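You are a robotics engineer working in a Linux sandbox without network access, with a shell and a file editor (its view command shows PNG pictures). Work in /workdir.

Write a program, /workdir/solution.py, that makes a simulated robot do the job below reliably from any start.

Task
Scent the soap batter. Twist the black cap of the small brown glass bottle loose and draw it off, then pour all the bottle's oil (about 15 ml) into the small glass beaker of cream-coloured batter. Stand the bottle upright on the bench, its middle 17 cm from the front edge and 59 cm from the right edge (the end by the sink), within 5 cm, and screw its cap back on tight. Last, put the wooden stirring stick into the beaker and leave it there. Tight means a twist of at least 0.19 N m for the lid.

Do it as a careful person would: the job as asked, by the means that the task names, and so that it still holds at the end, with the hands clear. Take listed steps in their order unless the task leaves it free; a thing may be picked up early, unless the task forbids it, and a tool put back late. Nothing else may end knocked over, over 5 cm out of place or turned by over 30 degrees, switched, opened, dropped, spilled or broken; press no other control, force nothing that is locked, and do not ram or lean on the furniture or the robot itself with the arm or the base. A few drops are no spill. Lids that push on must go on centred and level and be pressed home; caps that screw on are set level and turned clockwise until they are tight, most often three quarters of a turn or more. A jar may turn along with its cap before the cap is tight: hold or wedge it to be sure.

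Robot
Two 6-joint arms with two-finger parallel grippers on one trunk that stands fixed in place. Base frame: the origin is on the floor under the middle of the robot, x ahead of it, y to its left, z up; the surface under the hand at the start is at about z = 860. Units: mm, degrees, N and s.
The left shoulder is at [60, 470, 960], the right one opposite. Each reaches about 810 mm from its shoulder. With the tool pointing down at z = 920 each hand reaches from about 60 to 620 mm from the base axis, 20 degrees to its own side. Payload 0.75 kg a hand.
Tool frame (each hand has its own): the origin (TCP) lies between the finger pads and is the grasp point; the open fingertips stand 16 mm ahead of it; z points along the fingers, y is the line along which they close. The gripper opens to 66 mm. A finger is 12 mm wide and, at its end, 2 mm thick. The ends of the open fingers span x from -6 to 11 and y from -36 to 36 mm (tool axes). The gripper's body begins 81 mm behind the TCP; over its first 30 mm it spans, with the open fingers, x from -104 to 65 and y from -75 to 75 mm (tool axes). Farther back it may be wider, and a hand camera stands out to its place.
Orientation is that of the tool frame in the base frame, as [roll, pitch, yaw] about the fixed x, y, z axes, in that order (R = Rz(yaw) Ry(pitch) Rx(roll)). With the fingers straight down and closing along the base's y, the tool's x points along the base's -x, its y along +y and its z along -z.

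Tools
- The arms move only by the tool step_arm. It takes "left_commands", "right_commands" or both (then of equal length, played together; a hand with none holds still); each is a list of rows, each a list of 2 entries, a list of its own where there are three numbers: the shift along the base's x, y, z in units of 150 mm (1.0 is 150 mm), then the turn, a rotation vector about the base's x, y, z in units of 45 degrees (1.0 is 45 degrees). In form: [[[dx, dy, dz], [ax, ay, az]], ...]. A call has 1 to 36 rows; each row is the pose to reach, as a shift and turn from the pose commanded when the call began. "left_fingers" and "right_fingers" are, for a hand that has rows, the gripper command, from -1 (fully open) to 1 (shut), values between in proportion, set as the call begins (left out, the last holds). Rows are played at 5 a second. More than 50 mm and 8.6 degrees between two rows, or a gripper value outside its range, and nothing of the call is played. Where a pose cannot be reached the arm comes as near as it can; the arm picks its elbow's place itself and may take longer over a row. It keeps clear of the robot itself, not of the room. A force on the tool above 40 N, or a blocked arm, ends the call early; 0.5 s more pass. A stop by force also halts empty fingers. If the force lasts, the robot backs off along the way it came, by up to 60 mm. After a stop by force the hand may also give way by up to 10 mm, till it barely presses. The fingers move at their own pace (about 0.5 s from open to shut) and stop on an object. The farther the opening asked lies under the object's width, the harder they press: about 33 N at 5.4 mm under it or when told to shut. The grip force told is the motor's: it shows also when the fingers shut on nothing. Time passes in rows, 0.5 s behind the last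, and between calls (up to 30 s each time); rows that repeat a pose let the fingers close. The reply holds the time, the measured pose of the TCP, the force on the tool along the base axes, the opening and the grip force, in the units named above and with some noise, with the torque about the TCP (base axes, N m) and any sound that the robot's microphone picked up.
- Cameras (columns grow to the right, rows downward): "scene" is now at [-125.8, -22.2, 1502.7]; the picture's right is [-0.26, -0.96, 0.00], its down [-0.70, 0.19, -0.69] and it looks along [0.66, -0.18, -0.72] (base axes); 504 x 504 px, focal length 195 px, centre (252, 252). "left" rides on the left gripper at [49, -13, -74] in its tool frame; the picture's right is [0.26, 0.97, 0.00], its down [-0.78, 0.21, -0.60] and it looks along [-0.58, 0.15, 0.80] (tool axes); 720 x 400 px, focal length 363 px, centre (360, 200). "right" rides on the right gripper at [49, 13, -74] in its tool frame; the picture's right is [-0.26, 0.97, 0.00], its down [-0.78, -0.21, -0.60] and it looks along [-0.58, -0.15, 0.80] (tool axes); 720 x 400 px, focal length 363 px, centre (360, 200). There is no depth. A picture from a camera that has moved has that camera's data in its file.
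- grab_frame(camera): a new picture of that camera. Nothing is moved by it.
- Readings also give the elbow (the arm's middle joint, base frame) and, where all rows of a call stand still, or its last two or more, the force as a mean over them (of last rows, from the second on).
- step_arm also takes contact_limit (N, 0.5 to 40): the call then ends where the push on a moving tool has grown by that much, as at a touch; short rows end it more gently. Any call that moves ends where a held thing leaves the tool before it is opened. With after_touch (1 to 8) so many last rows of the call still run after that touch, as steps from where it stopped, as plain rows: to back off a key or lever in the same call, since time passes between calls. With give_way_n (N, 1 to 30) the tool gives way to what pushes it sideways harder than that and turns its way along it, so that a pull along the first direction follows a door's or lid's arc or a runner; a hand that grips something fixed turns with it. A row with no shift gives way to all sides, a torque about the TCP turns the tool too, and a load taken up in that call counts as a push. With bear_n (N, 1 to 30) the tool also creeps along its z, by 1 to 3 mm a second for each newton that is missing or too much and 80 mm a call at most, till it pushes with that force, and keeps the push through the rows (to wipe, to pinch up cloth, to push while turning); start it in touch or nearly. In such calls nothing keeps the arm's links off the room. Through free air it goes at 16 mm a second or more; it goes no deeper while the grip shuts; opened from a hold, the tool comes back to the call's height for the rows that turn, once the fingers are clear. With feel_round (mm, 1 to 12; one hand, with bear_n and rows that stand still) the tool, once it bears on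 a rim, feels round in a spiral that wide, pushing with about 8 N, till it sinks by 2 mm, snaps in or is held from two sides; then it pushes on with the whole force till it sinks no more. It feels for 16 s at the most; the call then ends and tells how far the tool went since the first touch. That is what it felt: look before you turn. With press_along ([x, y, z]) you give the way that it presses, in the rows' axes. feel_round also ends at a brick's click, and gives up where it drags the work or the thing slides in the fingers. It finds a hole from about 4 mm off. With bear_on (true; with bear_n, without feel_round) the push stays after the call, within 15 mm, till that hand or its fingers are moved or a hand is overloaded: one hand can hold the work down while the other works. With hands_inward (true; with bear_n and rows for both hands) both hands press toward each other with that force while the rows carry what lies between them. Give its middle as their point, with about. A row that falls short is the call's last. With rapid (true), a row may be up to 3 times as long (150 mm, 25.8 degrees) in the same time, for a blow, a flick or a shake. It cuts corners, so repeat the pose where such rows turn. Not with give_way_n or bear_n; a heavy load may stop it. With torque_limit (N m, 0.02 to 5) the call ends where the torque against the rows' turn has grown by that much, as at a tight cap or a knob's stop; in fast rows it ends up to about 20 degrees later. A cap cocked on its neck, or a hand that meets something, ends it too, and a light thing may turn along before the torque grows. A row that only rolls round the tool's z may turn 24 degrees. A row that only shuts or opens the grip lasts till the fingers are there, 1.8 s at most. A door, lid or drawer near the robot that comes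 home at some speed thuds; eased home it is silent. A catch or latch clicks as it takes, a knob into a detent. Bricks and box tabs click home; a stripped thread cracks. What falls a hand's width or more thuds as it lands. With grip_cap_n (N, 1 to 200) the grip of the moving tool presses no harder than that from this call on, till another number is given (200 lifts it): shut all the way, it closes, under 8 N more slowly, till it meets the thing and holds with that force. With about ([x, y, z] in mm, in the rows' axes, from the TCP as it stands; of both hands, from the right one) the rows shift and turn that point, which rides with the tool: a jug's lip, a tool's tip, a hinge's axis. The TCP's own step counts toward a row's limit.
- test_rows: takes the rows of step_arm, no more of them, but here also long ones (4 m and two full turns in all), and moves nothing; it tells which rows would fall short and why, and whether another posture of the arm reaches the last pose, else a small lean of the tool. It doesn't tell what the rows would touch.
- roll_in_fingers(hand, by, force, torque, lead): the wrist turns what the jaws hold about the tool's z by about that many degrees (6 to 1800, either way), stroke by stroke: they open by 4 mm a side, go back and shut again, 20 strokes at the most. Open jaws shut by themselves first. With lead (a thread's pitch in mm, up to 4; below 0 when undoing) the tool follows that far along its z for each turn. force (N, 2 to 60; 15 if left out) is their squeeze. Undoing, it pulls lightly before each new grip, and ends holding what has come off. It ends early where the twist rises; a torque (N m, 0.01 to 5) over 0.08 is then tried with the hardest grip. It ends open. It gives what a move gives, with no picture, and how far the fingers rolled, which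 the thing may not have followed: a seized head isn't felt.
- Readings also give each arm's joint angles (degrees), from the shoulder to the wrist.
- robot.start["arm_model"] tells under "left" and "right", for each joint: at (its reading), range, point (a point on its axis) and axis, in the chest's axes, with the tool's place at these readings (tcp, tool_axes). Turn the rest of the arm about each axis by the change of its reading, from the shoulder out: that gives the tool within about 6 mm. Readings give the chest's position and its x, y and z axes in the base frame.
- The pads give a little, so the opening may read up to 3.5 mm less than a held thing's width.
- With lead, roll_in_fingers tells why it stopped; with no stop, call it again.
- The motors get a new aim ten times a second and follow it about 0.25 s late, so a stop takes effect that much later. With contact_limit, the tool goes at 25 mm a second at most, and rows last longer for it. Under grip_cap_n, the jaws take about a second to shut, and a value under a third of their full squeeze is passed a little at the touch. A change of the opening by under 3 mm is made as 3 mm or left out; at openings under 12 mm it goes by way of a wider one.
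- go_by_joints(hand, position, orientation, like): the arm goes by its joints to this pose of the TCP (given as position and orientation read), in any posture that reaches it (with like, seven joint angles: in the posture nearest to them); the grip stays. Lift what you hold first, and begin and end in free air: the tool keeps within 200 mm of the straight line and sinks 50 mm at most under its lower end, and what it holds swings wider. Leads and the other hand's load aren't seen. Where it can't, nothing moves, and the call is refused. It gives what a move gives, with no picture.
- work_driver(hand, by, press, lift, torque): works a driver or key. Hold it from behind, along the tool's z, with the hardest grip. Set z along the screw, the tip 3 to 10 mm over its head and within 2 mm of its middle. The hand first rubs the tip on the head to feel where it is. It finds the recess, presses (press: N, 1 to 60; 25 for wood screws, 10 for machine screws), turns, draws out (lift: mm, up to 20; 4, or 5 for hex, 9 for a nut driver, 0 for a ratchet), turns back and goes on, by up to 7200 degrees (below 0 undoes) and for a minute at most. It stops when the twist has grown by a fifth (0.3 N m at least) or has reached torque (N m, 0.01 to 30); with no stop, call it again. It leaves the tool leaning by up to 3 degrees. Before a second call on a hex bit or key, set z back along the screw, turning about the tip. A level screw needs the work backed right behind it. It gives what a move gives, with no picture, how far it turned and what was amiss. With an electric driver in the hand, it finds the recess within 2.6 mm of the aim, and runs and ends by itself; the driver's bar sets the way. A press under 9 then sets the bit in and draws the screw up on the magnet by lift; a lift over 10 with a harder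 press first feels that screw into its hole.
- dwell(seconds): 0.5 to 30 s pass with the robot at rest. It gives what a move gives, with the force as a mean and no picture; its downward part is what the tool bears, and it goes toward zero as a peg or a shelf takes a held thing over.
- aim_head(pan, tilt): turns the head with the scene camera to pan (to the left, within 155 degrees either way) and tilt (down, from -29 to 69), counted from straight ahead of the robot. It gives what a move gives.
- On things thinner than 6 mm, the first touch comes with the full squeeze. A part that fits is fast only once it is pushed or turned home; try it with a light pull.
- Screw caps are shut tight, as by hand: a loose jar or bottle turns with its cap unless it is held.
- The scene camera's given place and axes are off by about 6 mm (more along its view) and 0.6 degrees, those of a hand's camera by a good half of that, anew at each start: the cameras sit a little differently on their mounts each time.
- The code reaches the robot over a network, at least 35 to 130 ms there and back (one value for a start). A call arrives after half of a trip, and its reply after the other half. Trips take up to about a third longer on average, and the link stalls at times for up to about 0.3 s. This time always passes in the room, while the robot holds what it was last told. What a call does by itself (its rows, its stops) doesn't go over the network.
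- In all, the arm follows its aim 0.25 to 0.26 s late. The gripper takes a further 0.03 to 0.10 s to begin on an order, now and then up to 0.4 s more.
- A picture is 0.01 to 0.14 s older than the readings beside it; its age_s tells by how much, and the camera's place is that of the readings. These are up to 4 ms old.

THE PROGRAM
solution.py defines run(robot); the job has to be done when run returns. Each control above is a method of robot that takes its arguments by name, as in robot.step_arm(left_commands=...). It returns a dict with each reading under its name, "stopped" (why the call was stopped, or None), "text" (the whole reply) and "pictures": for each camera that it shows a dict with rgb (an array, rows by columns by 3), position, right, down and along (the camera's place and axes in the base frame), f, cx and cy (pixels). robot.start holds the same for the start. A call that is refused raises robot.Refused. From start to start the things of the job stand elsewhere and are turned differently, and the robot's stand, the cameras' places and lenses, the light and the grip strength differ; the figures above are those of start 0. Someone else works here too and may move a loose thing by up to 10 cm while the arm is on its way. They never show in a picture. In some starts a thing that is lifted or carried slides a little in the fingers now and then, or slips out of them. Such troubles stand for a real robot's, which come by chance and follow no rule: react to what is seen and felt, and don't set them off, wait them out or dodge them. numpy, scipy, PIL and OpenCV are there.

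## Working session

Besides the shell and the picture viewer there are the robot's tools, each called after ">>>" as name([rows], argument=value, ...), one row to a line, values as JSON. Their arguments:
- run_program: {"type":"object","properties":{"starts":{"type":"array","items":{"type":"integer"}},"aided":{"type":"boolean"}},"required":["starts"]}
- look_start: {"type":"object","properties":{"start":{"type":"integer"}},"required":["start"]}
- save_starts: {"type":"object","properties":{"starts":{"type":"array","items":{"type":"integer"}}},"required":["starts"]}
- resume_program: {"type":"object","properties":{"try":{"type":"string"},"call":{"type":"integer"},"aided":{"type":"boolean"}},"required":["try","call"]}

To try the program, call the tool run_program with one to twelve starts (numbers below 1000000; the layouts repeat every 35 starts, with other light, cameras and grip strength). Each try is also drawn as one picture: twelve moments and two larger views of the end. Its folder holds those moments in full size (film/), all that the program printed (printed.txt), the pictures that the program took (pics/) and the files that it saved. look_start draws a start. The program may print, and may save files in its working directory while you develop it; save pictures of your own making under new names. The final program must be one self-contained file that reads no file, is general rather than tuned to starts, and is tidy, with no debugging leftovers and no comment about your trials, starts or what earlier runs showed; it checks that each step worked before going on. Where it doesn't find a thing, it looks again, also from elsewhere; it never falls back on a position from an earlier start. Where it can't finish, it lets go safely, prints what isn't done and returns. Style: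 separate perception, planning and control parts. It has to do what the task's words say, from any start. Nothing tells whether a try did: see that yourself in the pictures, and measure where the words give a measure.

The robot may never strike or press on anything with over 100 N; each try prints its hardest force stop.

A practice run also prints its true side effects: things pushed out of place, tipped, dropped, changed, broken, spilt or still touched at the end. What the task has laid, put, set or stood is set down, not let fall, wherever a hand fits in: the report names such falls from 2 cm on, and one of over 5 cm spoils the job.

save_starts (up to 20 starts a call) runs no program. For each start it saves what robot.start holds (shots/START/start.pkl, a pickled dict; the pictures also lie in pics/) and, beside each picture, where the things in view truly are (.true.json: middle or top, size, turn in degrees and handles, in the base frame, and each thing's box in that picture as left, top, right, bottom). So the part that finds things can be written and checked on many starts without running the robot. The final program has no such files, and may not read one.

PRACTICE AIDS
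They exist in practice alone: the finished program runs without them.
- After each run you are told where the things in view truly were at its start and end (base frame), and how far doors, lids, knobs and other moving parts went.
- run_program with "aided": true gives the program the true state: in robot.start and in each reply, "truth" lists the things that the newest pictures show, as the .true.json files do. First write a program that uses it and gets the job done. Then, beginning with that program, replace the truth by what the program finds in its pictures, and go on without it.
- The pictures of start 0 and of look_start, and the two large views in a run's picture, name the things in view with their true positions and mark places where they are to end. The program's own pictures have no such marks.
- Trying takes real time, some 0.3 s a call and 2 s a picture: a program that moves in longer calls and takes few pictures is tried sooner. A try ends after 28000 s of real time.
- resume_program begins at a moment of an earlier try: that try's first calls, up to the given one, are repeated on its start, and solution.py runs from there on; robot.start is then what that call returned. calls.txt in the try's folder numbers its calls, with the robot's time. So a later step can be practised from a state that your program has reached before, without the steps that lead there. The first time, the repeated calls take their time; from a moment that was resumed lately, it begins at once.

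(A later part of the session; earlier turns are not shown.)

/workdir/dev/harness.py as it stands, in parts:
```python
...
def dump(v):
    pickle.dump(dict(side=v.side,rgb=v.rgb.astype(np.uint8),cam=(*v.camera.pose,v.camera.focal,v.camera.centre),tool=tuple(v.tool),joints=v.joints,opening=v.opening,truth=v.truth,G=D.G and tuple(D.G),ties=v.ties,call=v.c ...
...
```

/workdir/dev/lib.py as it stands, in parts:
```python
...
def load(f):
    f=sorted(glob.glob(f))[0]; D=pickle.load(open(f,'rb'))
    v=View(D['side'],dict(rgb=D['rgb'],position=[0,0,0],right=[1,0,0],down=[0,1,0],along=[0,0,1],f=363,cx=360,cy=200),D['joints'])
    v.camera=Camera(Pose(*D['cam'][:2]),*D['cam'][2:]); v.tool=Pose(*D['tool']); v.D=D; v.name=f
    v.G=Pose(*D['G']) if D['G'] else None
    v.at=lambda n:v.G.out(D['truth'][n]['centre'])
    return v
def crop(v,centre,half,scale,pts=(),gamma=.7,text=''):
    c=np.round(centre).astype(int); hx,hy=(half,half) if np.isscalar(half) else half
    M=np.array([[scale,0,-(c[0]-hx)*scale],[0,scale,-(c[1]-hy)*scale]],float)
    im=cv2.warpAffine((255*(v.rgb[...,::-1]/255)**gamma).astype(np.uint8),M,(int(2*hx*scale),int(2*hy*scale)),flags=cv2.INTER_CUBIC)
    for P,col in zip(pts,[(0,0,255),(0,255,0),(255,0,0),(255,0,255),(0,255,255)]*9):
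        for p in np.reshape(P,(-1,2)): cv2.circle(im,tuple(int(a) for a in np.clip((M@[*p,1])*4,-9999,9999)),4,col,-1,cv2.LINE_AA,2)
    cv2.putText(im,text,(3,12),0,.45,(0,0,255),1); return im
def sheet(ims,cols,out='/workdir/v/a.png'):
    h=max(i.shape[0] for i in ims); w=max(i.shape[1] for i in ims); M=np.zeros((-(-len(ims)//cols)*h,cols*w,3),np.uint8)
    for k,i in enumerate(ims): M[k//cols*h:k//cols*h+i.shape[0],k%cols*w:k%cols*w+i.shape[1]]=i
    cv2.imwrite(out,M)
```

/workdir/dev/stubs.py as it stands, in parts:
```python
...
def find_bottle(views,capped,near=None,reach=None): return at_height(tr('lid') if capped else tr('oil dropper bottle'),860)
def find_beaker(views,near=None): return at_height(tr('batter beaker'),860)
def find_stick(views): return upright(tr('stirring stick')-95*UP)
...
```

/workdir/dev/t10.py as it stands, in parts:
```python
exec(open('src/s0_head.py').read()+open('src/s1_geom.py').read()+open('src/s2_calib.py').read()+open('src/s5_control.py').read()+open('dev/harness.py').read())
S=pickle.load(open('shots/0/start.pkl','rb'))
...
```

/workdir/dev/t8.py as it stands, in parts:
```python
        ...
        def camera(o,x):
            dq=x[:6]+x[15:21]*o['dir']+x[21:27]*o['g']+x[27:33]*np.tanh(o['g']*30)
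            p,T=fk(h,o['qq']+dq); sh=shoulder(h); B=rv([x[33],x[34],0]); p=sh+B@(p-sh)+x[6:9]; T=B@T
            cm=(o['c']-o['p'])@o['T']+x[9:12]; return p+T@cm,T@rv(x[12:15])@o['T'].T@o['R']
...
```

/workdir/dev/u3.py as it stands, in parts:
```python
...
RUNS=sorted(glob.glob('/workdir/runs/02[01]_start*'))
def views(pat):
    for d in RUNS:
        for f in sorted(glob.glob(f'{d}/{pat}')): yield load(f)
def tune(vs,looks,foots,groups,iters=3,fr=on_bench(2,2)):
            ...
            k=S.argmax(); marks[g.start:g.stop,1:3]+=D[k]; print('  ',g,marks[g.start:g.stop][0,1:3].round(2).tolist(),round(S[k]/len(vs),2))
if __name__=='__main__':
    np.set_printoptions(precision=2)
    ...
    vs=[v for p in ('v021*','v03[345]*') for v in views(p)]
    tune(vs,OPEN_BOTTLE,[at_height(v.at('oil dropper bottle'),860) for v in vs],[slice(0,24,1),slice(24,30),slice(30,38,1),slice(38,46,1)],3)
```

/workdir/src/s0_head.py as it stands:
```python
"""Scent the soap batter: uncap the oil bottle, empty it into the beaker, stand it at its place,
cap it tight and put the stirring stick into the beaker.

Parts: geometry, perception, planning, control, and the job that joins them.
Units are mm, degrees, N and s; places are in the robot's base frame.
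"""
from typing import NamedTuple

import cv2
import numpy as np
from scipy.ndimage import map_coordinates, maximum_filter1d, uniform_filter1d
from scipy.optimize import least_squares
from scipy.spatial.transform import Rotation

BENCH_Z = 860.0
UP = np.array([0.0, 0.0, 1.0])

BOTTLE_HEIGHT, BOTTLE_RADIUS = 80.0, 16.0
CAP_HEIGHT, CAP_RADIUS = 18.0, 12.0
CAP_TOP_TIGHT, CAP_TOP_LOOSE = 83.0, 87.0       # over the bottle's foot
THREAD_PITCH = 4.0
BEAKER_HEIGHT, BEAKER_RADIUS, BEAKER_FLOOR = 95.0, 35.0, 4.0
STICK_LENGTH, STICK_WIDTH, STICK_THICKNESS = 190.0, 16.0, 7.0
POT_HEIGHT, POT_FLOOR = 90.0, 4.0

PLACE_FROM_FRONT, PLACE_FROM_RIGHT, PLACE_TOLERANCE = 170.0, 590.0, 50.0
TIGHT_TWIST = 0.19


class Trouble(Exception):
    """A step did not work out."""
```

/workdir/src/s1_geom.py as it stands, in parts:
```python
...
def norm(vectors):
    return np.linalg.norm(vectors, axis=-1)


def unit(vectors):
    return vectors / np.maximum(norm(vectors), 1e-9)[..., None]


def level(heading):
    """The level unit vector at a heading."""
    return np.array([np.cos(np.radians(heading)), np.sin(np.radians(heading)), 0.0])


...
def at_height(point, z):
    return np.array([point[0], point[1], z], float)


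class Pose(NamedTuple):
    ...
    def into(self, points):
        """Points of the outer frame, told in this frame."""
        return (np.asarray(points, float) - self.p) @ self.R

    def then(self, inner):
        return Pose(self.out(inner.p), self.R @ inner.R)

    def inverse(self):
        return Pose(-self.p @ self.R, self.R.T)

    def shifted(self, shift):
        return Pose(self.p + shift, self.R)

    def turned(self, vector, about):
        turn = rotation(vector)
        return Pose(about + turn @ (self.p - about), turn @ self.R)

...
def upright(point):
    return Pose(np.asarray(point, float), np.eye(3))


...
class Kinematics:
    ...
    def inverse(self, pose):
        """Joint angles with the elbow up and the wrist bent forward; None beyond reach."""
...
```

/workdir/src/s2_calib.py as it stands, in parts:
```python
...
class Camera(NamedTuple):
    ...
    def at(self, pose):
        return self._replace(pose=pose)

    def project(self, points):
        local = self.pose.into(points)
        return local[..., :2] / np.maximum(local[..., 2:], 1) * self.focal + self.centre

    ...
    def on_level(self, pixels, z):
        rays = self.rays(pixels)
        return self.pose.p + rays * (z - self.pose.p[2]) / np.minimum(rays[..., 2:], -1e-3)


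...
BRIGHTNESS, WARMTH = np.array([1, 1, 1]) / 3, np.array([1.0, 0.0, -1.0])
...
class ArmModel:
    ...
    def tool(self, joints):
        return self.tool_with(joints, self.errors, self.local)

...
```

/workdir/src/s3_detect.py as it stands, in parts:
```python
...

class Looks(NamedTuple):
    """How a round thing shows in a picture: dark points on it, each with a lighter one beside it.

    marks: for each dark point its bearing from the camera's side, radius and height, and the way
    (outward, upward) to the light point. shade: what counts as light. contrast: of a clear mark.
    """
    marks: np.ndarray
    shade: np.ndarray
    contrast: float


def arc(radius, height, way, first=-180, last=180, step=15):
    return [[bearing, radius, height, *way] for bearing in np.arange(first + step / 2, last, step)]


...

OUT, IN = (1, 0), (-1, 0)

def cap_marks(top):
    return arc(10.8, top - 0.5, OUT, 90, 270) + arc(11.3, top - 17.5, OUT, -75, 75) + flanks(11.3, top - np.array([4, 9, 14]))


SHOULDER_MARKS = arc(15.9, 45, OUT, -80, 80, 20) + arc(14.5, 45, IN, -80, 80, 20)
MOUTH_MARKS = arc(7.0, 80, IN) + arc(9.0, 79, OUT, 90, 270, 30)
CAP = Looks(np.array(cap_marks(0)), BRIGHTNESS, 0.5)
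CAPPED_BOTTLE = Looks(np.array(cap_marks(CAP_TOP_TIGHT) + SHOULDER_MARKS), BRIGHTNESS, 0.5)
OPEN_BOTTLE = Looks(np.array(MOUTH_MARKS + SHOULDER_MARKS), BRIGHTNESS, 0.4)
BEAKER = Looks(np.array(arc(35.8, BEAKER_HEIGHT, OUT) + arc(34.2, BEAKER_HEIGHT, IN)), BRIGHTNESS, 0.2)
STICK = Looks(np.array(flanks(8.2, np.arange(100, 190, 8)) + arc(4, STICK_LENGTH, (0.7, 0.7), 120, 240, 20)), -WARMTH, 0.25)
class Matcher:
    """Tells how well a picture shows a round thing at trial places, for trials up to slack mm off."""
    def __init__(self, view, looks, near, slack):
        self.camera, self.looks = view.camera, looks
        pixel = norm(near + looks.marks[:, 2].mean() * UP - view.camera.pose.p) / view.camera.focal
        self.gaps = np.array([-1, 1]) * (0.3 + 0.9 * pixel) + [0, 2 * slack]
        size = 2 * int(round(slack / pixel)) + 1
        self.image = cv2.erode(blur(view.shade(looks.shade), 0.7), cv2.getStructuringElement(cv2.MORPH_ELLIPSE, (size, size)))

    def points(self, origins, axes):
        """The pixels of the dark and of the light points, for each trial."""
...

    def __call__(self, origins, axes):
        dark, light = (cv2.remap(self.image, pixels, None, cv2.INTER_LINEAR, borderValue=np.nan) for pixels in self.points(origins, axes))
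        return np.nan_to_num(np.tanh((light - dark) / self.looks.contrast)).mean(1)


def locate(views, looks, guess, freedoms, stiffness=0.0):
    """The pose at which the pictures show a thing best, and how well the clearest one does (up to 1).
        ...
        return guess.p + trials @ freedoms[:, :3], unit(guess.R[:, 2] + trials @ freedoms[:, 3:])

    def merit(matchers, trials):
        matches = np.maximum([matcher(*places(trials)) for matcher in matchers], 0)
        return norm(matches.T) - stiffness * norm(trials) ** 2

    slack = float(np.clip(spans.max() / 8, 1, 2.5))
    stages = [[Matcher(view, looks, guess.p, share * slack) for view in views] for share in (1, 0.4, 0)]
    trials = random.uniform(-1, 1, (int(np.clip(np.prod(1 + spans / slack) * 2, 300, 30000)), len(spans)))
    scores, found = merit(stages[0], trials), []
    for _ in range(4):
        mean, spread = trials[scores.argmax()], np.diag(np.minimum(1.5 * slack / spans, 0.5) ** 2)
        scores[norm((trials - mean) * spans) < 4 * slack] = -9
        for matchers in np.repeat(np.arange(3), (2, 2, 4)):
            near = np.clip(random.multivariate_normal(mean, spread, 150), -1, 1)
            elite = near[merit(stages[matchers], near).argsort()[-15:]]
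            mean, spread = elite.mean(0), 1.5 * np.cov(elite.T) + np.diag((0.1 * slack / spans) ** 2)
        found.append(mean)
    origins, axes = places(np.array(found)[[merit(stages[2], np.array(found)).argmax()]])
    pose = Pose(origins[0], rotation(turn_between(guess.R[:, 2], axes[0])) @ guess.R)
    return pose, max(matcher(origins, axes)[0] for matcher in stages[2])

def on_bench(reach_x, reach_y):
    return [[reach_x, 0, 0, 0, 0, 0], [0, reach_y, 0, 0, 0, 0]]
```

```bash
cd /workdir; python3 - <<'E'
p='src/s3_detect.py'; s=open(p).read()
s=s.replace("top - 17.5, OUT","top - 17.8, OUT").replace("arc(15.9, 45, OUT, -80, 80, 20) + arc(14.5, 45, IN, -80, 80, 20)","arc(15.8, 45, OUT, -80, 80, 20) + arc(14.2, 44, IN, -80, 80, 20)").replace("arc(9.0, 79, OUT","arc(8.8, 79, OUT")
s+='''def in_hand(view, looks, last, slide, swing):
    """A held thing's pose in the tool frame, and its match. Since it was last seen it may have slid
    between the pads by some mm, and swung there by some degrees."""
    guess = view.tool.then(last)
    x, y, z = view.tool.R.T
    lean = np.radians(swing) * np.cross(y, guess.R[:, 2])
    pivot = (view.tool.out([4, 0, 8]) - guess.p) @ guess.R[:, 2]
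    freedoms = [[*(slide * x), 0, 0, 0], [*(1.5 * y), 0, 0, 0], [*(slide * z), 0, 0, 0], [*(-pivot * lean), *lean]]
    pose, match = locate([view], looks, guess, freedoms, 0.1)
    return view.tool.inverse().then(pose), match


'''
open(p,'w').write(s)
E
cd dev; cat > u5.py <<'E'
from u3 import *
def over(v,looks,pose):
    M=Matcher(v,looks,pose.p,0); return [p[0] for p in M.points(pose.p[None],pose.R[:,2][None])]
if __name__=='__main__':
  ims=[]
  for d in RUNS:
    out=[]
    for p in ('v021*','v025*','v029*','v035*'):
        if not glob.glob(f'{d}/{p}'): continue
        v=load(f'{d}/{p}'); last=Pose(np.array([1,0,6.]),np.diag([1.,-1,-1])); t0=time.time()
        h,m=in_hand(v,CAP,last,8,15); tr=v.tool.into(v.at('lid'))-[0,0,9]
        out.append(f'{h.p} t{np.degrees(h.R[0,2]):.1f} m{m:.2f} tr{tr}')
        if p=='v035*':
            f,m=locate([v],OPEN_BOTTLE,upright(at_height(v.at('oil dropper bottle'),860)+[3,2,0]),on_bench(10,10))
            ims.append(crop(v,(355,125),(70,115),1.9,[np.r_[a,b] for a,b in zip(over(v,CAP,v.tool.then(h)),over(v,OPEN_BOTTLE,f))],gamma=.55,text=d[-7:]))
    print(d[-7:],' | '.join(out).replace('  ',' '),round(time.time()-t0,2))
  sheet(ims,5)
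E
python3 u5.py && echo ok
```

```text
start14 [ 4.5 -0.2 3.8] t1.7 m0.87 tr[ 1.4 -1.3 6.3] | [ 3. -0.2 6.3] t-2.3 m0.92 tr[3.8 2.1 5.8] | [ 3. -0.2 6.1] t-2.3 m0.90 tr[3.5 2.1 6.5] | [ 4.9 -0.9 3.9] t-3.5 m0.71 tr[ 1.5 -1.7 5.9] 0.11
_start3 [ 2.8 -0.6 6.2] t2.3 m0.87 tr[0.8 0. 7.5] | [ 1.3 -0.3 7.4] t-0.5 m0.91 tr[0.7 0.6 7.1] | [ 1. -0.3 8.1] t-0.4 m0.90 tr[0.9 0.4 7.4] | [ 2.2 -0.5 11.2] t0.9 m0.81 tr[ 1. -0.2 12.8] 0.1
_start6 [-0.4 0.2 7. ] t-4.8 m0.76 tr[ 1. -0.4 6.4] | [-0.1 0.1 6.9] t-1.7 m0.84 tr[-0.2 0.2 5. ] | [-0.2 0.  7.3] t-0.9 m0.84 tr[-0.9 -0.2 5.3] | [-0.6 0.1 6.7] t-3.1 m0.70 tr[1.8 0.4 5.2] 0.09
_start1 [ 1.8 -0.1 7.4] t-3.1 m0.83 tr[ 0.3 -1.4 6.1] | [1.7 0. 7.4] t-2.3 m0.86 tr[2.3 2. 6.8] | [ 3.4 -0.3 6.3] t3.7 m0.90 tr[1.8 2.8 6.7] | [1.8 0.2 7.2] t-0.5 m0.70 tr[ 1.5 -1.1 6.3] 0.09
start10 [ 2.5 -0.2 6. ] t1.1 m0.74 tr[0.4 0.4 6.1] | [ 1.5 -0.  6.9] t-1.0 m0.84 tr[1.5 0.4 5.6] | [1.2 0. 6.5] t-2.8 m0.86 tr[1.7 1. 5.4] | [1.2 0.1 6.6] t-2.4 m0.66 tr[ 1.8 -0.9 4.6] 0.1
_start2 [ 0.7 -0.1 7.7] t-0.3 m0.70 tr[1.9 0.5 7.6] | [ 1.7 -0.2 7.4] t3.2 m0.93 tr[0.7 0. 6.9] | [ 2.1 -0.4 7.2] t4.1 m0.90 tr[ 0.8 -0.7 6.5] | [ 6.4 -0.5 0.9] t-4.2 m0.54 tr[2.2 0.4 7.6] 0.1
_start4 [ 4.3 -0.7 3.2] t5.0 m0.77 tr[ 0.6 -0.2 6. ] | [-0.2 0.1 6.8] t-2.8 m0.88 tr[0.3 0.6 6.8] | [0.3 0. 6.9] t-0.6 m0.88 tr[0.2 0.1 6.5] | [ 0.8 -0.7 5.7] t-0.3 m0.64 tr[-1.5 0.4 6.5] 0.1
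_start5 [ 2. -0.3 6.3] t2.0 m0.81 tr[0.6 0.4 6.2] | [0.8 0.1 8.2] t-0.2 m0.88 tr[2. 0.5 6.5] | [0.9 0.1 7.6] t-0.1 m0.88 tr[1.9 0.6 7. ] | [0.9 0. 6.6] t-2.1 m0.71 tr[0.5 0.6 6.4] 0.1
_start7 [ 3. -0.4 5.2] t3.7 m0.82 tr[ 0.7 -1.4 5.9] | [0.6 0. 7.2] t-3.6 m0.93 tr[0.8 2. 4.5] | [0.5 0.1 7.4] t-2.8 m0.87 tr[0.3 2.4 4. ] 0.04
_start8 [1.3 0.3 6.2] t1.2 m0.58 tr[ 2.1 -0.5 4.5] | [0.8 0.2 6. ] t-1.5 m0.89 tr[ 0.2 -0.2 4.1] | [-0.1 0.2 6.1] t-5.1 m0.91 tr[ 0.4 -0.2 3.5] | [-0.3 0.3 5.9] t-5.0 m0.74 tr[2.3 0.4 4.3] 0.09
_start9 [-0.  0.1 6.3] t-3.7 m0.78 tr[0.6 0. 6.4] | [-0.4 -0.  7.3] t-2.3 m0.92 tr[-0.  1.5 5.8] | [-0.1 0.1 6.7] t-1.6 m0.90 tr[-0.8 0.7 5.9] | [-0.1 0.  6.3] t-2.2 m0.65 tr[ 0.6 -2.  6.4] 0.12
ok
```

View /workdir/v/a.png

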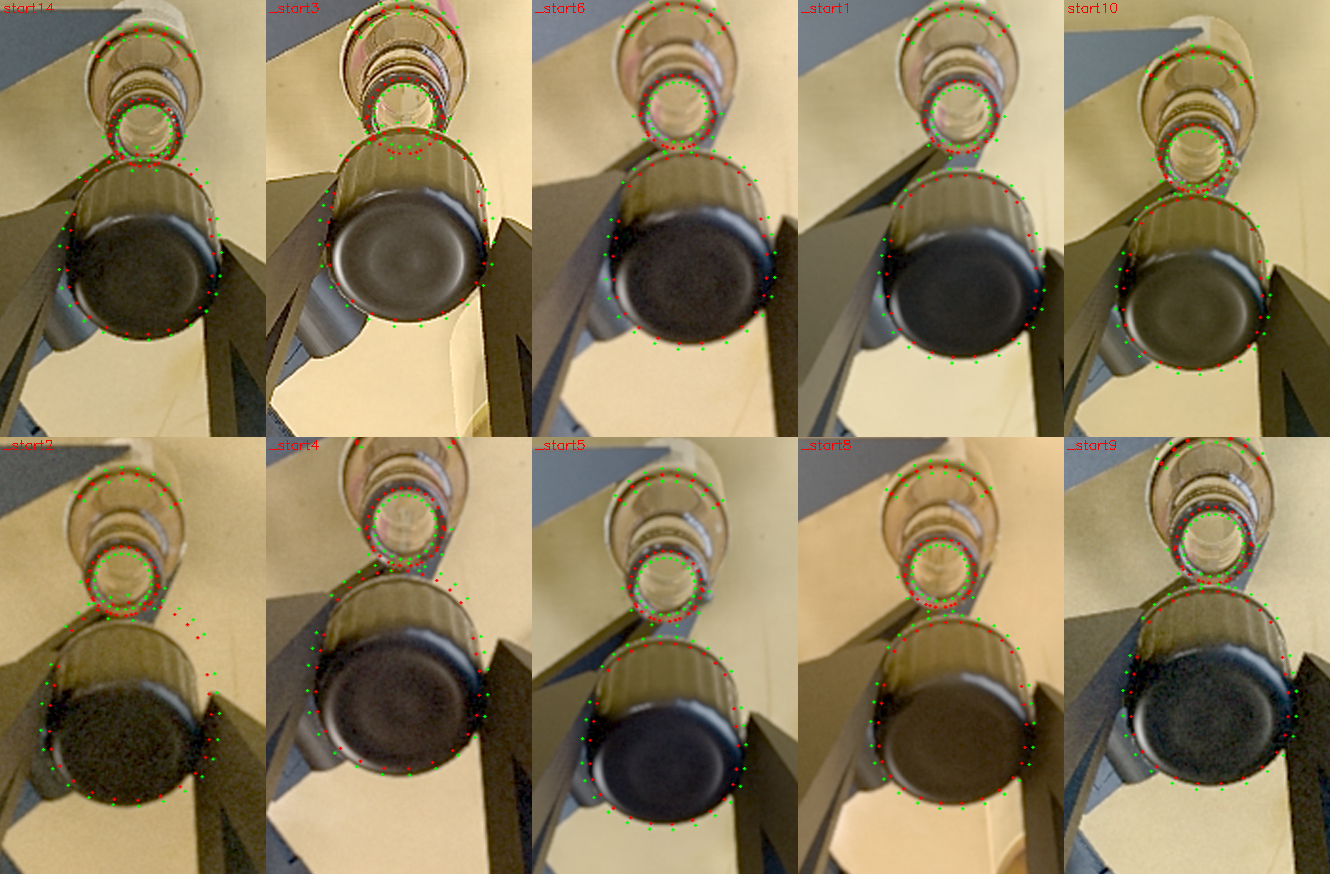

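```bash
cd /workdir/dev; cat > u6.py <<'E'
from u5 import *
ims=[]
for d in RUNS:
    out=[]
    v=load(f'{d}/v022*'); last=v.tool.inverse().then(upright(at_height(v.at('oil dropper bottle'),860)))
    for p in ('v022*','v024*','v026*','v030*','v032*'):
        if not glob.glob(f'{d}/{p}'): continue
        v=load(f'{d}/{p}')
        h,m=in_hand(v,OPEN_BOTTLE,last,8,12); tr=v.tool.into(v.at('oil dropper bottle')); e=last.R.T@(h.out(40*UP)-tr)
        out.append(f'{e} t{np.degrees(np.cross(last.R[:,2],h.R[:,2])[1]):.1f} m{m:.2f}')
        if p=='v026*':
            ims.append(crop(v,(350,110),(100,110),1.35,over(v,OPEN_BOTTLE,v.tool.then(h)),gamma=.7,text=d[-7:]))
    print(d[-7:],' | '.join(out).replace('  ',' '))
sheet(ims[:10],5)
E
python3 u6.py && echo ok
```

```text
start14 [0.1 1.7 0.6] t0.3 m0.65 | [0.9 1.3 0.3] t0.4 m0.66 | [0.8 1.2 1.8] t2.0 m0.60 | [0.3 1.3 1.7] t2.2 m0.59 | [1. 1. 2.] t1.8 m0.62
_start3 [0.3 0. 0.1] t1.3 m0.55 | [0.5 0.7 0.5] t1.0 m0.63 | [0.1 0. 0.7] t1.8 m0.57 | [ 0.2 0.1 -1.5] t-0.2 m0.54 | [ 0.9 1. -2.5] t-1.1 m0.57
_start6 [-0.1 0.8 -6.9] t-5.1 m0.81 | [ 0.2 -0.2 -3.9] t0.6 m0.69 | [-0.5 -0.2 -6.4] t-3.7 m0.68 | [ 0.5 -0.8 -5.4] t-3.3 m0.68 | [-0.6 -0.7 -4.7] t-3.2 m0.65
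_start1 [0.2 0.2 0.8] t0.8 m0.55 | [ 1.4 1.2 -0.5] t0.4 m0.56 | [ 0.9 0.8 -0.6] t1.0 m0.54 | [ 1.4 1. -0. ] t1.2 m0.54 | [0.6 0.6 0.7] t1.1 m0.56
start10 [-0.2 0.5 0.8] t1.6 m0.63 | [0.7 1. 0.2] t1.2 m0.66 | [-0.3 0.5 0.2] t2.1 m0.56 | [0. 0. 1.6] t2.2 m0.56 | [ 0.6 -0.3 0.9] t2.3 m0.64
_start2 [-0.2 -0.7 -3. ] t-3.2 m0.58 | [-0.5 -0.1 -0.8] t-0.1 m0.60 | [ 1.3 -0.5 -3.6] t-2.9 m0.61 | [ 1. -0.5 -3.2] t-2.7 m0.61 | [ 0.2 -0.8 -4.7] t-3.2 m0.60
_start4 [ 1.1 0.4 -1.8] t3.8 m0.61 | [-0.3 1.  0.2] t-0.1 m0.66 | [ 1.4 0.3 -2.5] t4.1 m0.63 | [ 1.2 2. -5.9] t5.0 m0.73 | [ 1.  0.5 -1.9] t3.1 m0.71
_start5 [-0.2 -0.1 0.7] t1.0 m0.57 | [-0.9 0.4 -0.6] t0.6 m0.62 | [-0.1 1.2 -2.1] t0.9 m0.60 | [-0.7 0.9 -1.2] t0.6 m0.61 | [-0.3 1.3 1. ] t2.1 m0.57
_start7 [ 0.8 1.1 -4.1] t0.2 m0.66 | [ 0.9 2.5 -3.6] t0.8 m0.69 | [ 3.3 0.8 -1.9] t3.2 m0.66 | [ 3.7 0.2 -2.8] t3.2 m0.69
_start8 [ 0.4 0.5 -4.9] t-1.2 m0.61 | [ 0.2 0.7 -5.6] t-5.5 m0.65 | [ 0.9 -0.3 -2.9] t2.6 m0.63 | [ 0.3 -0.8 -0.8] t-0.7 m0.57 | [ 0.5 0.3 -4.7] t-0.9 m0.59
_start9 [ 0.2 -0.3 0.3] t0.2 m0.58 | [-0.5 -0.1 -0.1] t-0.0 m0.65 | [ 0.3 -0.2 -2. ] t-1.3 m0.59 | [ 0.9 -1.1 1.5] t1.7 m0.56 | [ 0.6 -0.7 1.2] t1.0 m0.59
ok
```

View /workdir/v/a.png

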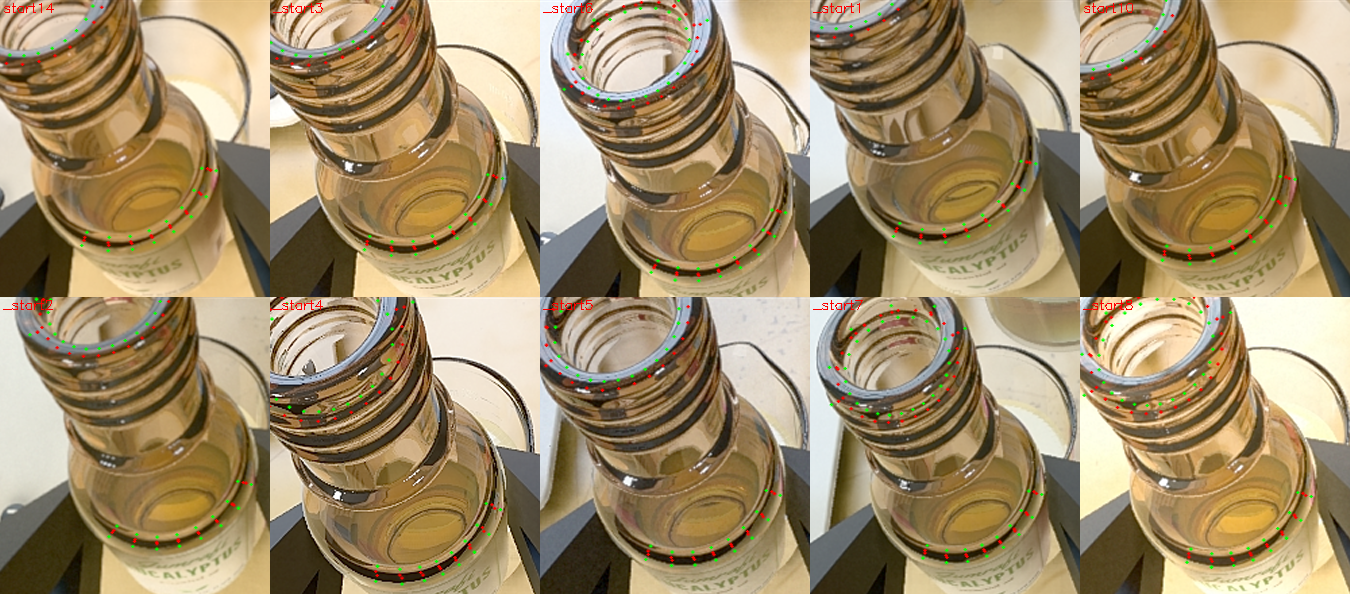

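```bash
cd /workdir; python3 - <<'E'
p='src/s3_detect.py'; s=open(p).read()
s=s.replace('''    def __call__(self, origins, axes):
        dark, light = (cv2.remap(self.image, pixels, None, cv2.INTER_LINEAR, borderValue=np.nan) for pixels in self.points(origins, axes))
        return np.nan_to_num(np.tanh((light - dark) / self.looks.contrast)).mean(1)
''','''    def contrasts(self, origins, axes):
        dark, light = (cv2.remap(self.image, pixels, None, cv2.INTER_LINEAR, borderValue=np.nan) for pixels in self.points(origins, axes))
        return np.nan_to_num(np.tanh((light - dark) / self.looks.contrast))

    def __call__(self, origins, axes):
        return self.contrasts(origins, axes).mean(1)
''')
s+='''def learn_bottle(view, foot):
    """The looks of the open bottle from this close: the clearest level edges on its shoulder and neck."""
    heights = np.arange(38, 80, 0.4)
    radii = np.interp(heights, [45, 52, 58, 61], [15.7, 13.5, 10, 9])
    marks = np.array([[bearing, r, z, 0.7 * way, -way] for bearing in range(-75, 76, 15) for way in (-1, 1) for r, z in zip(radii, heights)])
    looks = Looks(marks, BRIGHTNESS, 0.5)
    contrasts = Matcher(view, looks, foot, 0).contrasts(foot[None], UP[None])[0]
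    return looks._replace(marks=marks[(contrasts > 0.5) & (contrasts == maximum_filter1d(contrasts, 9))])


'''
open(p,'w').write(s)
E
cd dev; cat > u6.py <<'E'
from u5 import *
ims=[]
for d in RUNS:
    out=[]
    v=load(f'{d}/v022*'); foot=at_height(v.at('oil dropper bottle'),860); last=v.tool.inverse().then(upright(foot)); L=learn_bottle(v,foot)
    for p in ('v024*','v026*','v030*','v032*'):
        if not glob.glob(f'{d}/{p}'): continue
        v=load(f'{d}/{p}'); rs=np.random.default_rng(len(out))
        g=last.shifted(rs.uniform(-5,5,3)*[1,0,1]).turned([0,rs.uniform(-8,8),0],np.array([4,0,8.]))
        h,m=in_hand(v,L,g,8,12); tr=v.tool.into(v.at('oil dropper bottle')); e=last.R.T@(h.out(40*UP)-last.out(40*UP))
        out.append(f'{e} t{np.degrees(np.cross(last.R[:,2],h.R[:,2])[1]):.1f} m{m:.2f}')
        if p=='v030*':
            ims.append(crop(v,(350,110),(100,110),1.35,over(v,L,v.tool.then(h)),gamma=.7,text=d[-7:]))
    print(d[-7:],len(L.marks),' | '.join(out).replace('  ',' '))
sheet(ims[:5],5)
E
python3 u6.py && echo ok
```

```text
start14 132 [-1.2 -1.5 1.8] t-4.4 m0.37 | [-0.1 -0.1 0.9] t0.6 m0.75 | [-0.2 0.4 -1.2] t-1.4 m0.66 | [-0.2 0.2 -0.5] t-0.8 m0.72
_start3 140 [-0.3 -0.1 -0.2] t-0.7 m0.85 | [-0.1 -0.2 0.6] t0.5 m0.82 | [ 0.1 0.2 -0.7] t-0.9 m0.73 | [ 0.1 0.2 -0.6] t-0.6 m0.81
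_start6 141 [-0.3 -0.1 -0.1] t-0.4 m0.85 | [ 0. -0.2 1.5] t1.1 m0.86 | [ 0.2 0.4 -0.9] t-0.7 m0.78 | [ 0.1 0.5 -1.2] t-1.1 m0.81
_start1 149 [-0.3 -0.2 0.2] t-0.4 m0.83 | [-0. -0.1 0.5] t0.5 m0.80 | [ 0.2 0.6 -1.4] t-1.4 m0.70 | [-0.1 0.4 -1. ] t-1.3 m0.76
start10 146 [-0.2 -0.2 0.5] t0.0 m0.83 | [-0.  0.  0.1] t0.1 m0.81 | [-1.2 -0.2 -0.4] t-1.0 m0.69 | [-0.6 0.1 -1.7] t0.2 m0.76
_start2 144 [-0.1 -0. -0.2] t-0.4 m0.86 | [-0.3 -0.4 2.4] t1.9 m0.73 | [ 0.1 0.5 -1.8] t-1.5 m0.71 | [ 0.1 0.4 -1.2] t-0.9 m0.80
_start4 141 [-0.3 -0.1 -0.1] t-0.6 m0.85 | [-0.2 -0.3 1.1] t0.6 m0.83 | [-0.2 1. -3.6] t-3.2 m0.55 | [-0.4 0.5 -1.2] t-1.3 m0.67
_start5 147 [-0.1 -0.2 -1.1] t-1.8 m0.68 | [-0.  0.  0.7] t0.6 m0.81 | [ 0.1 0.6 -0.9] t-0.8 m0.69 | [ 0.  0.5 -0.1] t-0.2 m0.78
_start7 137 [-0.4 -0.5 1.4] t0.4 m0.84 | [-0. -0.2 0.9] t0.7 m0.83 | [ 0.2 0.5 -1.1] t-0.8 m0.72
_start8 128 [-0.2 -0.3 0.6] t0.1 m0.86 | [-0.1 -0.1 0.6] t0.6 m0.84 | [ 0.  0.5 -1. ] t-0.8 m0.79 | [-0.1 0.2 -0. ] t-0.0 m0.82
_start9 146 [-0.2 -0.2 0.6] t0.1 m0.84 | [-0.1 -0.2 0.8] t0.6 m0.80 | [ 0.2 0.3 -0.2] t-0.5 m0.69 | [ 0.2 0.5 -0.2] t-0.4 m0.75
ok
```

```bash
cd /workdir; python3 - <<'E'
p='src/s3_detect.py'; s=open(p).read()
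s=s.replace("trials = random.uniform(-1, 1, (int(np.clip(np.prod(1 + spans / slack) * 2, 300, 30000)), len(spans)))","trials = 2 * qmc.Halton(len(spans), scramble=False).random(int(np.clip(np.prod(1 + spans / slack) * 2, 300, 30000))) - 1")
s=s.replace("    for _ in range(4):\n        mean","    for _ in range(6):\n        mean").replace("(2, 2, 4)","(3, 3, 5)")
open(p,'w').write(s)
p='src/s0_head.py'; s=open(p).read()
s=s.replace("from scipy.spatial.transform import Rotation\n","from scipy.spatial.transform import Rotation\nfrom scipy.stats import qmc\n")
open(p,'w').write(s)
E
cd dev; cat > u7.py <<'E'
from u5 import *
for d in RUNS:
    vs=[load(f) for f in sorted(glob.glob(f'{d}/v*look_round*'))]; out=[]
    for L,n in ((CAPPED_BOTTLE,'lid'),(BEAKER,'batter beaker')):
        t0=time.time(); p,m=locate(vs,L,upright([470,0,860]),on_bench(270,400))
        ms=[Matcher(v,L,p.p,0)(p.p[None],UP[None])[0] for v in vs]
        out.append(f'{(p.p-vs[-1].at(n))[:2]} m{m:.2f} {np.round(np.array(ms)*10).astype(int)} {time.time()-t0:.1f}s')
    for pat in ('v025*','v029*','v045*','v048*'):
        if not glob.glob(f'{d}/{pat}'): continue
        v=load(f'{d}/{pat}'); f=at_height(v.at('batter beaker'),860)
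        p,m=locate([v],BEAKER,upright(f+[30,-40,0]),on_bench(120,120)); out.append(f'{(p.p-f)[:2]} {m:.2f}')
    print(d[-7:],' | '.join(out).replace('  ',' '))
E
python3 u7.py
```

```text
start14 [0.1 0.6] m0.83 [7 5 5 8 0 4 3 0 0 0 0 5 0 6] 6.1s | [0.6 0.1] m0.23 [1 2 2 1 0 0 0 0 0 0 0 0 0 0] 6.2s | [3. 1.] 0.60 | [2.9 1.2] 0.56 | [31.4 1. ] 0.14 | [ 2.6 -0.5] 0.27
_start3 [0.4 0.5] m0.86 [3 7 9 9 8 6 9 0 0 0 5 6 2 2] 6.1s | [0.6 1.5] m0.63 [2 6 1 6 3 3 2 3 0 4 0 0 4 6] 6.7s | [0.7 1.6] 0.69 | [1.2 1.8] 0.67 | [36.1 14. ] 0.24 | [-0.1 0.8] 0.35
_start6 [ 0.3 -0. ] m0.69 [4 0 7 3 0 3 6 0 0 0 1 5 0 6] 5.1s | [-0.8 0.9] m0.28 [1 0 3 1 3 0 0 0 0 0 0 0 0 0] 6.8s | [-1.2 2.1] 0.41 | [-39.2 75.4] 0.21 | [ 8.9 -5. ] 0.18 | [-3.  0.3] 0.41
_start1 [0.4 0.8] m0.80 [3 4 7 8 5 5 6 0 0 0 5 6 3 0] 5.9s | [-4. 1.] m0.38 [0 4 3 0 3 0 0 3 0 0 0 0 0 0] 6.8s | [0.1 1.3] 0.53 | [0.4 0.8] 0.39
start10 [0.2 0.7] m0.83 [6 7 7 8 6 7 7 0 0 0 5 6 3 0] 4.5s | [-0.1 1. ] m0.38 [3 4 2 0 3 0 0 3 0 0 0 0 0 0] 5.2s | [1. 0.7] 0.57 | [1.5 1.3] 0.48
_start2 [-0. -0.4] m0.79 [6 2 8 8 6 5 7 0 0 0 4 6 2 1] 5.1s | [ 0.9 -0.8] m0.41 [2 3 4 2 3 0 0 4 0 0 0 0 0 1] 5.7s | [ 1.3 -0.5] 0.46 | [-27.9 80. ] 0.17 | [ 1.4 -1.5] 0.28 | [ 0.9 -0.1] 0.35
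_start4 [0.4 0.4] m0.80 [6 0 7 8 6 6 7 0 0 0 6 6 3 0] 4.5s | [1.1 2.4] m0.61 [3 0 2 4 3 4 3 1 0 3 2 0 5 6] 4.7s | [1.1 2.9] 0.50 | [0.5 3.1] 0.46 | [-19.1 11.2] 0.19 | [1.2 0.9] 0.40
_start5 [0.2 0.8] m0.81 [6 1 7 8 5 6 7 0 0 0 5 6 3 3] 4.8s | [-2.8 1.9] m0.58 [0 6 0 1 0 0 1 5 0 3 0 0 3 4] 4.8s | [-2.5 2.2] 0.44 | [-2.5 2.7] 0.34 | [25.4 8.4] 0.17 | [-2.1 2.5] 0.43
_start7 [0.2 0.4] m0.79 [6 7 7 8 5 5 7 0 0 0 6 6 4 2] 4.8s | [0.7 0.6] m0.43 [2 4 1 0 0 0 0 4 0 1 0 0 0 0] 5.6s | [2.7 0.5] 0.55 | [ 2.9 -0.1] 0.45
_start8 [ 0.1 -0.2] m0.75 [6 5 7 7 6 5 7 0 0 0 3 5 1 3] 4.3s | [ 1.8 -1.3] m0.81 [1 4 1 3 3 5 2 2 0 3 5 0 3 8] 5.0s | [ 1.2 -1.6] 0.55 | [ 0.8 -1.2] 0.49 | [ 47.2 -44.7] 0.15 | [ 0.5 -1.8] 0.45
_start9 [-0.2 -0.2] m0.81 [7 0 8 8 2 5 7 0 0 0 3 5 3 1] 5.2s | [-0.8 2.1] m0.41 [2 0 3 4 0 2 3 1 0 3 0 0 4 4] 5.1s | [0.4 2. ] 0.55 | [0.7 2.2] 0.55 | [53.6 53.5] 0.16 | [0.4 1.7] 0.30
```

```bash
cd /workdir/dev; cat > u8.py <<'E'
from u5 import *
ims=[]
for d,pats in (('020_start14',('v003*','v025*','v029*','v048*')),('020_start6',('v003*','v025*','v029*','v045*')),('021_start8',('v006*','v014*','v025*','v048*'))):
    for pat in pats:
        v=load(f'/workdir/runs/{d}/{pat}'); f=at_height(v.at('batter beaker'),860)
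        p,m=locate([v],BEAKER,upright(f),on_bench(5,5)); c=f+80*UP; s=363/norm(c-v.camera.pose.p); h=int(58*s)
        ims.append(crop(v,v.camera.project(c),h,165/h,[o[::3] for o in over(v,BEAKER,p)],text=f'{d[-7:]} {pat} {m:.2f}'))
sheet(ims,4)
E
python3 u8.py && echo ok
```

```text
ok
```

View /workdir/v/a.png

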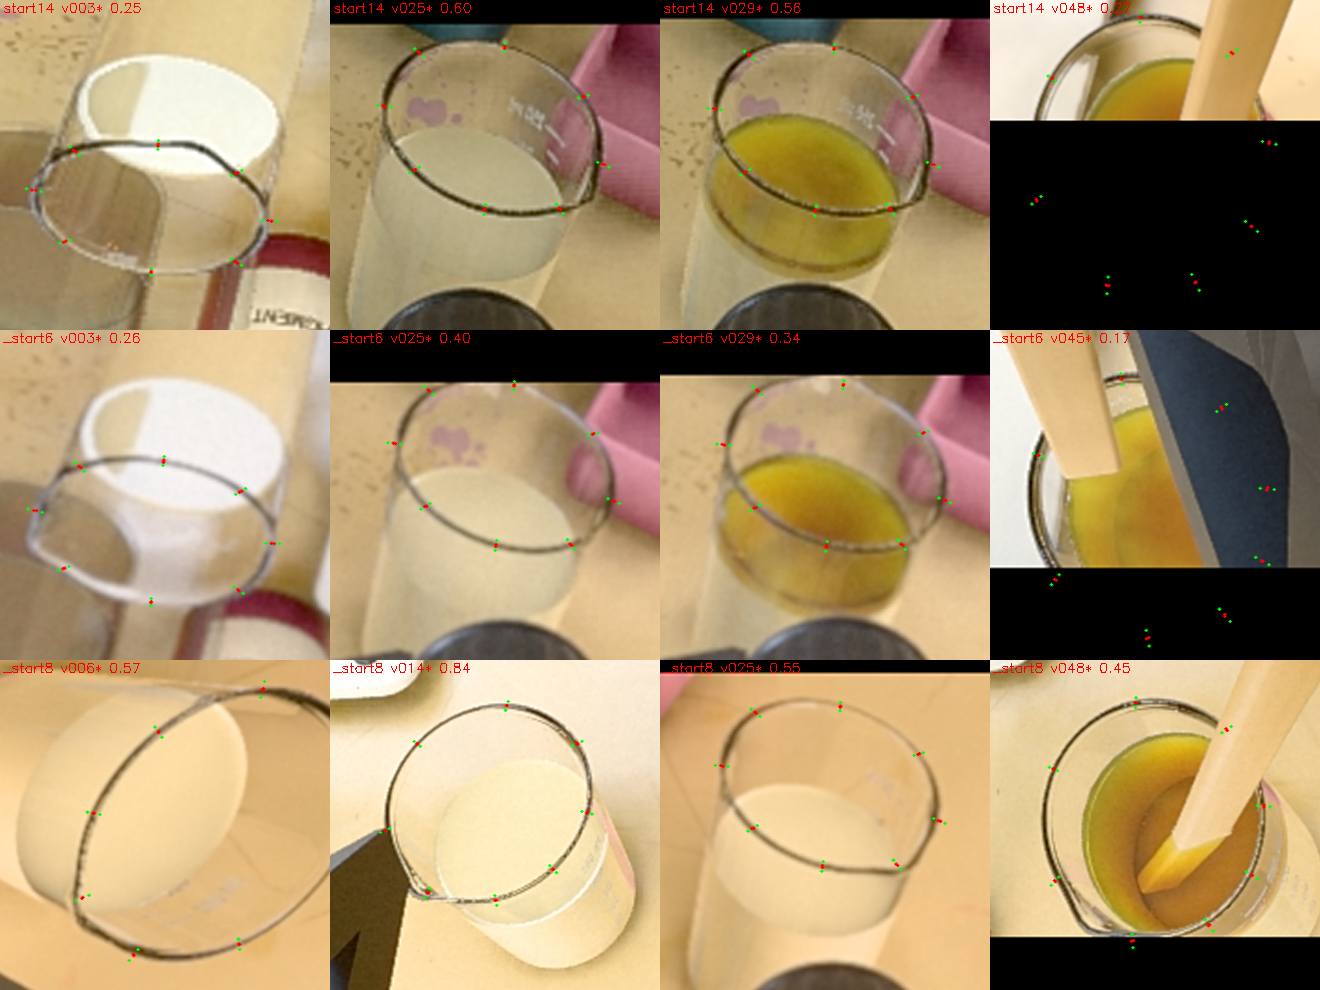

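```bash
cd /workdir/dev; cat > u9.py <<'E'
from u5 import *
import lib
vs=[]
for d in RUNS:
    for f in sorted(glob.glob(f'{d}/v*.pkl')):
        if not any(k in f for k in('look_round','v025','v029')): continue
        v=load(f); v.f=at_height(v.at('batter beaker'),860); u=v.camera.project(v.f+95*UP)
        if 20<u[0]<700 and 10<u[1]<390:
            p,m=locate([v],BEAKER,upright(v.f),on_bench(5,5))
            if m>.33: v.f=p.p; vs.append(v)
print(len(vs))
pickle.dump([(v.name,v.f) for v in vs],open('/tmp/bk.pkl','wb'))
for z in (94,95,96):
  for r in (34,34.5,35):
    for w in (.5,.9):
        L=BEAKER._replace(marks=np.array(arc(r+w,z,OUT)+arc(r-w,z,IN)))
        print(z,r,w,np.mean([Matcher(v,L,v.f,0)(v.f+np.array([[a,b,0] for a in np.arange(-2,2.1,.5) for b in np.arange(-2,2.1,.5)]),np.tile(UP,(81,1))).max() for v in vs]).round(3),end=' | ')
  print()
E
python3 u9.py
```

```text
56
94 34 0.5 0.326 | 94 34 0.9 0.421 | 94 34.5 0.5 0.342 | 94 34.5 0.9 0.471 | 94 35 0.5 0.362 | 94 35 0.9 0.493 | 
95 34 0.5 0.333 | 95 34 0.9 0.438 | 95 34.5 0.5 0.35 | 95 34.5 0.9 0.483 | 95 35 0.5 0.361 | 95 35 0.9 0.497 | 
96 34 0.5 0.33 | 96 34 0.9 0.45 | 96 34.5 0.5 0.357 | 96 34.5 0.9 0.49 | 96 35 0.5 0.353 | 96 35 0.9 0.48 | 
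```

```bash
cd /workdir/dev; cat > u10.py <<'E'
from u5 import *
vs=[]
for n,f in pickle.load(open('/tmp/bk.pkl','rb')): v=load(n); v.f=f; vs.append(v)
for w in (.9,1.2,1.5,1.8):
    L=BEAKER._replace(marks=np.array(arc(35+w,95,OUT)+arc(35-w,95,IN))); R=[]
    for k,v in enumerate(vs):
        p,m=locate([v],L,upright(v.f),on_bench(6,6))
        p2,m2=locate([v],L,upright(v.f+60*level(k*77)),on_bench(120,120))
        p3,m3=locate([v],L,upright(v.f+150*unit((v.camera.on_level(np.array([360,120.]),955)-v.f)*[1,1,0])),on_bench(70,70))
        R.append([m,norm(p2.p-p.p)<3,m3])
    R=np.array(R); print(w,'true',np.percentile(R[:,0],[0,10,50]).round(2).tolist(),'wide ok',R[:,1].mean().round(2),'false',np.percentile(R[:,2],[50,90,100]).round(2).tolist())
E
python3 u10.py
```

```text
0.9 true [0.35, 0.38, 0.48] wide ok 0.95 false [0.18, 0.28, 0.34]
1.2 true [0.36, 0.4, 0.53] wide ok 0.95 false [0.19, 0.31, 0.37]
1.5 true [0.34, 0.42, 0.56] wide ok 0.95 false [0.2, 0.33, 0.37]
1.8 true [0.29, 0.38, 0.55] wide ok 0.95 false [0.21, 0.33, 0.38]
```

```bash
cd /workdir; python3 - <<'E'
p='src/s3_detect.py'; s=open(p).read()
a=s.index('class Looks'); b=s.index('def arc(')
s=s[:a]+'''class Looks(NamedTuple):
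    """How a round thing shows in a picture: marks on its edges, or on its thin dark lines.

    marks: for each its bearing from the camera's side, its radius and height, and the way (outward,
    upward) from dark to light. shade: what counts as light. contrast: that of a clear mark.
    """
    marks: np.ndarray
    shade: np.ndarray
    contrast: float
    line_width: float = 0.0


'''+s[b:]
s=s.replace("BEAKER = Looks(np.array(arc(35.8, BEAKER_HEIGHT, OUT) + arc(34.2, BEAKER_HEIGHT, IN)), BRIGHTNESS, 0.2)","BEAKER = Looks(np.array(arc(BEAKER_RADIUS, BEAKER_HEIGHT, OUT, step=10)), BRIGHTNESS, 0.15, 2.6)")
s=s.replace("        self.gaps = np.array([-1, 1]) * (0.3 + 0.9 * pixel) + [0, 2 * slack]\n","        dark = 0.3 + 0.9 * pixel\n        light = dark + 2 * slack + looks.line_width / 2\n        self.gaps = (0, light, -light) if looks.line_width else (-dark, light)\n")
s=s.replace("        dark, light = (cv2.remap","        dark, *light = (cv2.remap").replace("np.tanh((light - dark)","np.tanh((np.min(light, axis=0) - dark)")
open(p,'w').write(s)
p='dev/u10.py'; s=open(p).read()
s=s.replace("for w in (.9,1.2,1.5,1.8):","for w,c in ((1.5,.15),(2.6,.15),(2.6,.08),(2.6,.3)):").replace("marks=np.array(arc(35+w,95,OUT)+arc(35-w,95,IN))","line_width=w,contrast=c").replace("print(w,","print(w,c,")
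open(p,'w').write(s)
E
cd dev; python3 u10.py
```

```text
1.5 0.15 true [0.03, 0.1, 0.26] wide ok 0.88 false [-0.07, 0.06, 0.08]
2.6 0.15 true [0.13, 0.17, 0.33] wide ok 0.89 false [0.02, 0.07, 0.15]
2.6 0.08 true [0.12, 0.18, 0.35] wide ok 0.88 false [-0.05, 0.09, 0.17]
2.6 0.3 true [0.07, 0.13, 0.3] wide ok 0.89 false [0.01, 0.05, 0.12]
```

```bash
cd /workdir; python3 - <<'E'
p='src/s3_detect.py'; s=open(p).read()
s=s.replace("        return np.nan_to_num(np.tanh((np.min(light, axis=0) - dark) / self.looks.contrast))","        return np.maximum(np.nan_to_num(np.tanh((np.min(light, axis=0) - dark) / self.looks.contrast)), FLOOR)")
s=s.replace("OUT, IN =","FLOOR = 0\nOUT, IN =")
open(p,'w').write(s)
p='dev/u10.py'; s=open(p).read()
s=s.replace("for w,c in ((1.5,.15),(2.6,.15),(2.6,.08),(2.6,.3)):","for w,c,lib.FLOOR in ((2.6,.15,0),(2.6,.15,-.2),(3.4,.15,0),(2.6,.08,0),(2.6,.25,0)):").replace("from u5 import *","from u5 import *\nimport lib")
open(p,'w').write(s)
E
cd dev; python3 u10.py
```

```text
2.6 0.15 true [0.3, 0.39, 0.56] wide ok 0.95 false [0.2, 0.3, 0.37]
2.6 0.15 true [0.27, 0.33, 0.5] wide ok 0.95 false [0.11, 0.2, 0.31]
3.4 0.15 true [0.31, 0.39, 0.58] wide ok 0.93 false [0.21, 0.34, 0.37]
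2.6 0.08 true [0.32, 0.45, 0.61] wide ok 0.89 false [0.23, 0.38, 0.44]
2.6 0.25 true [0.29, 0.35, 0.48] wide ok 0.95 false [0.15, 0.25, 0.31]
```

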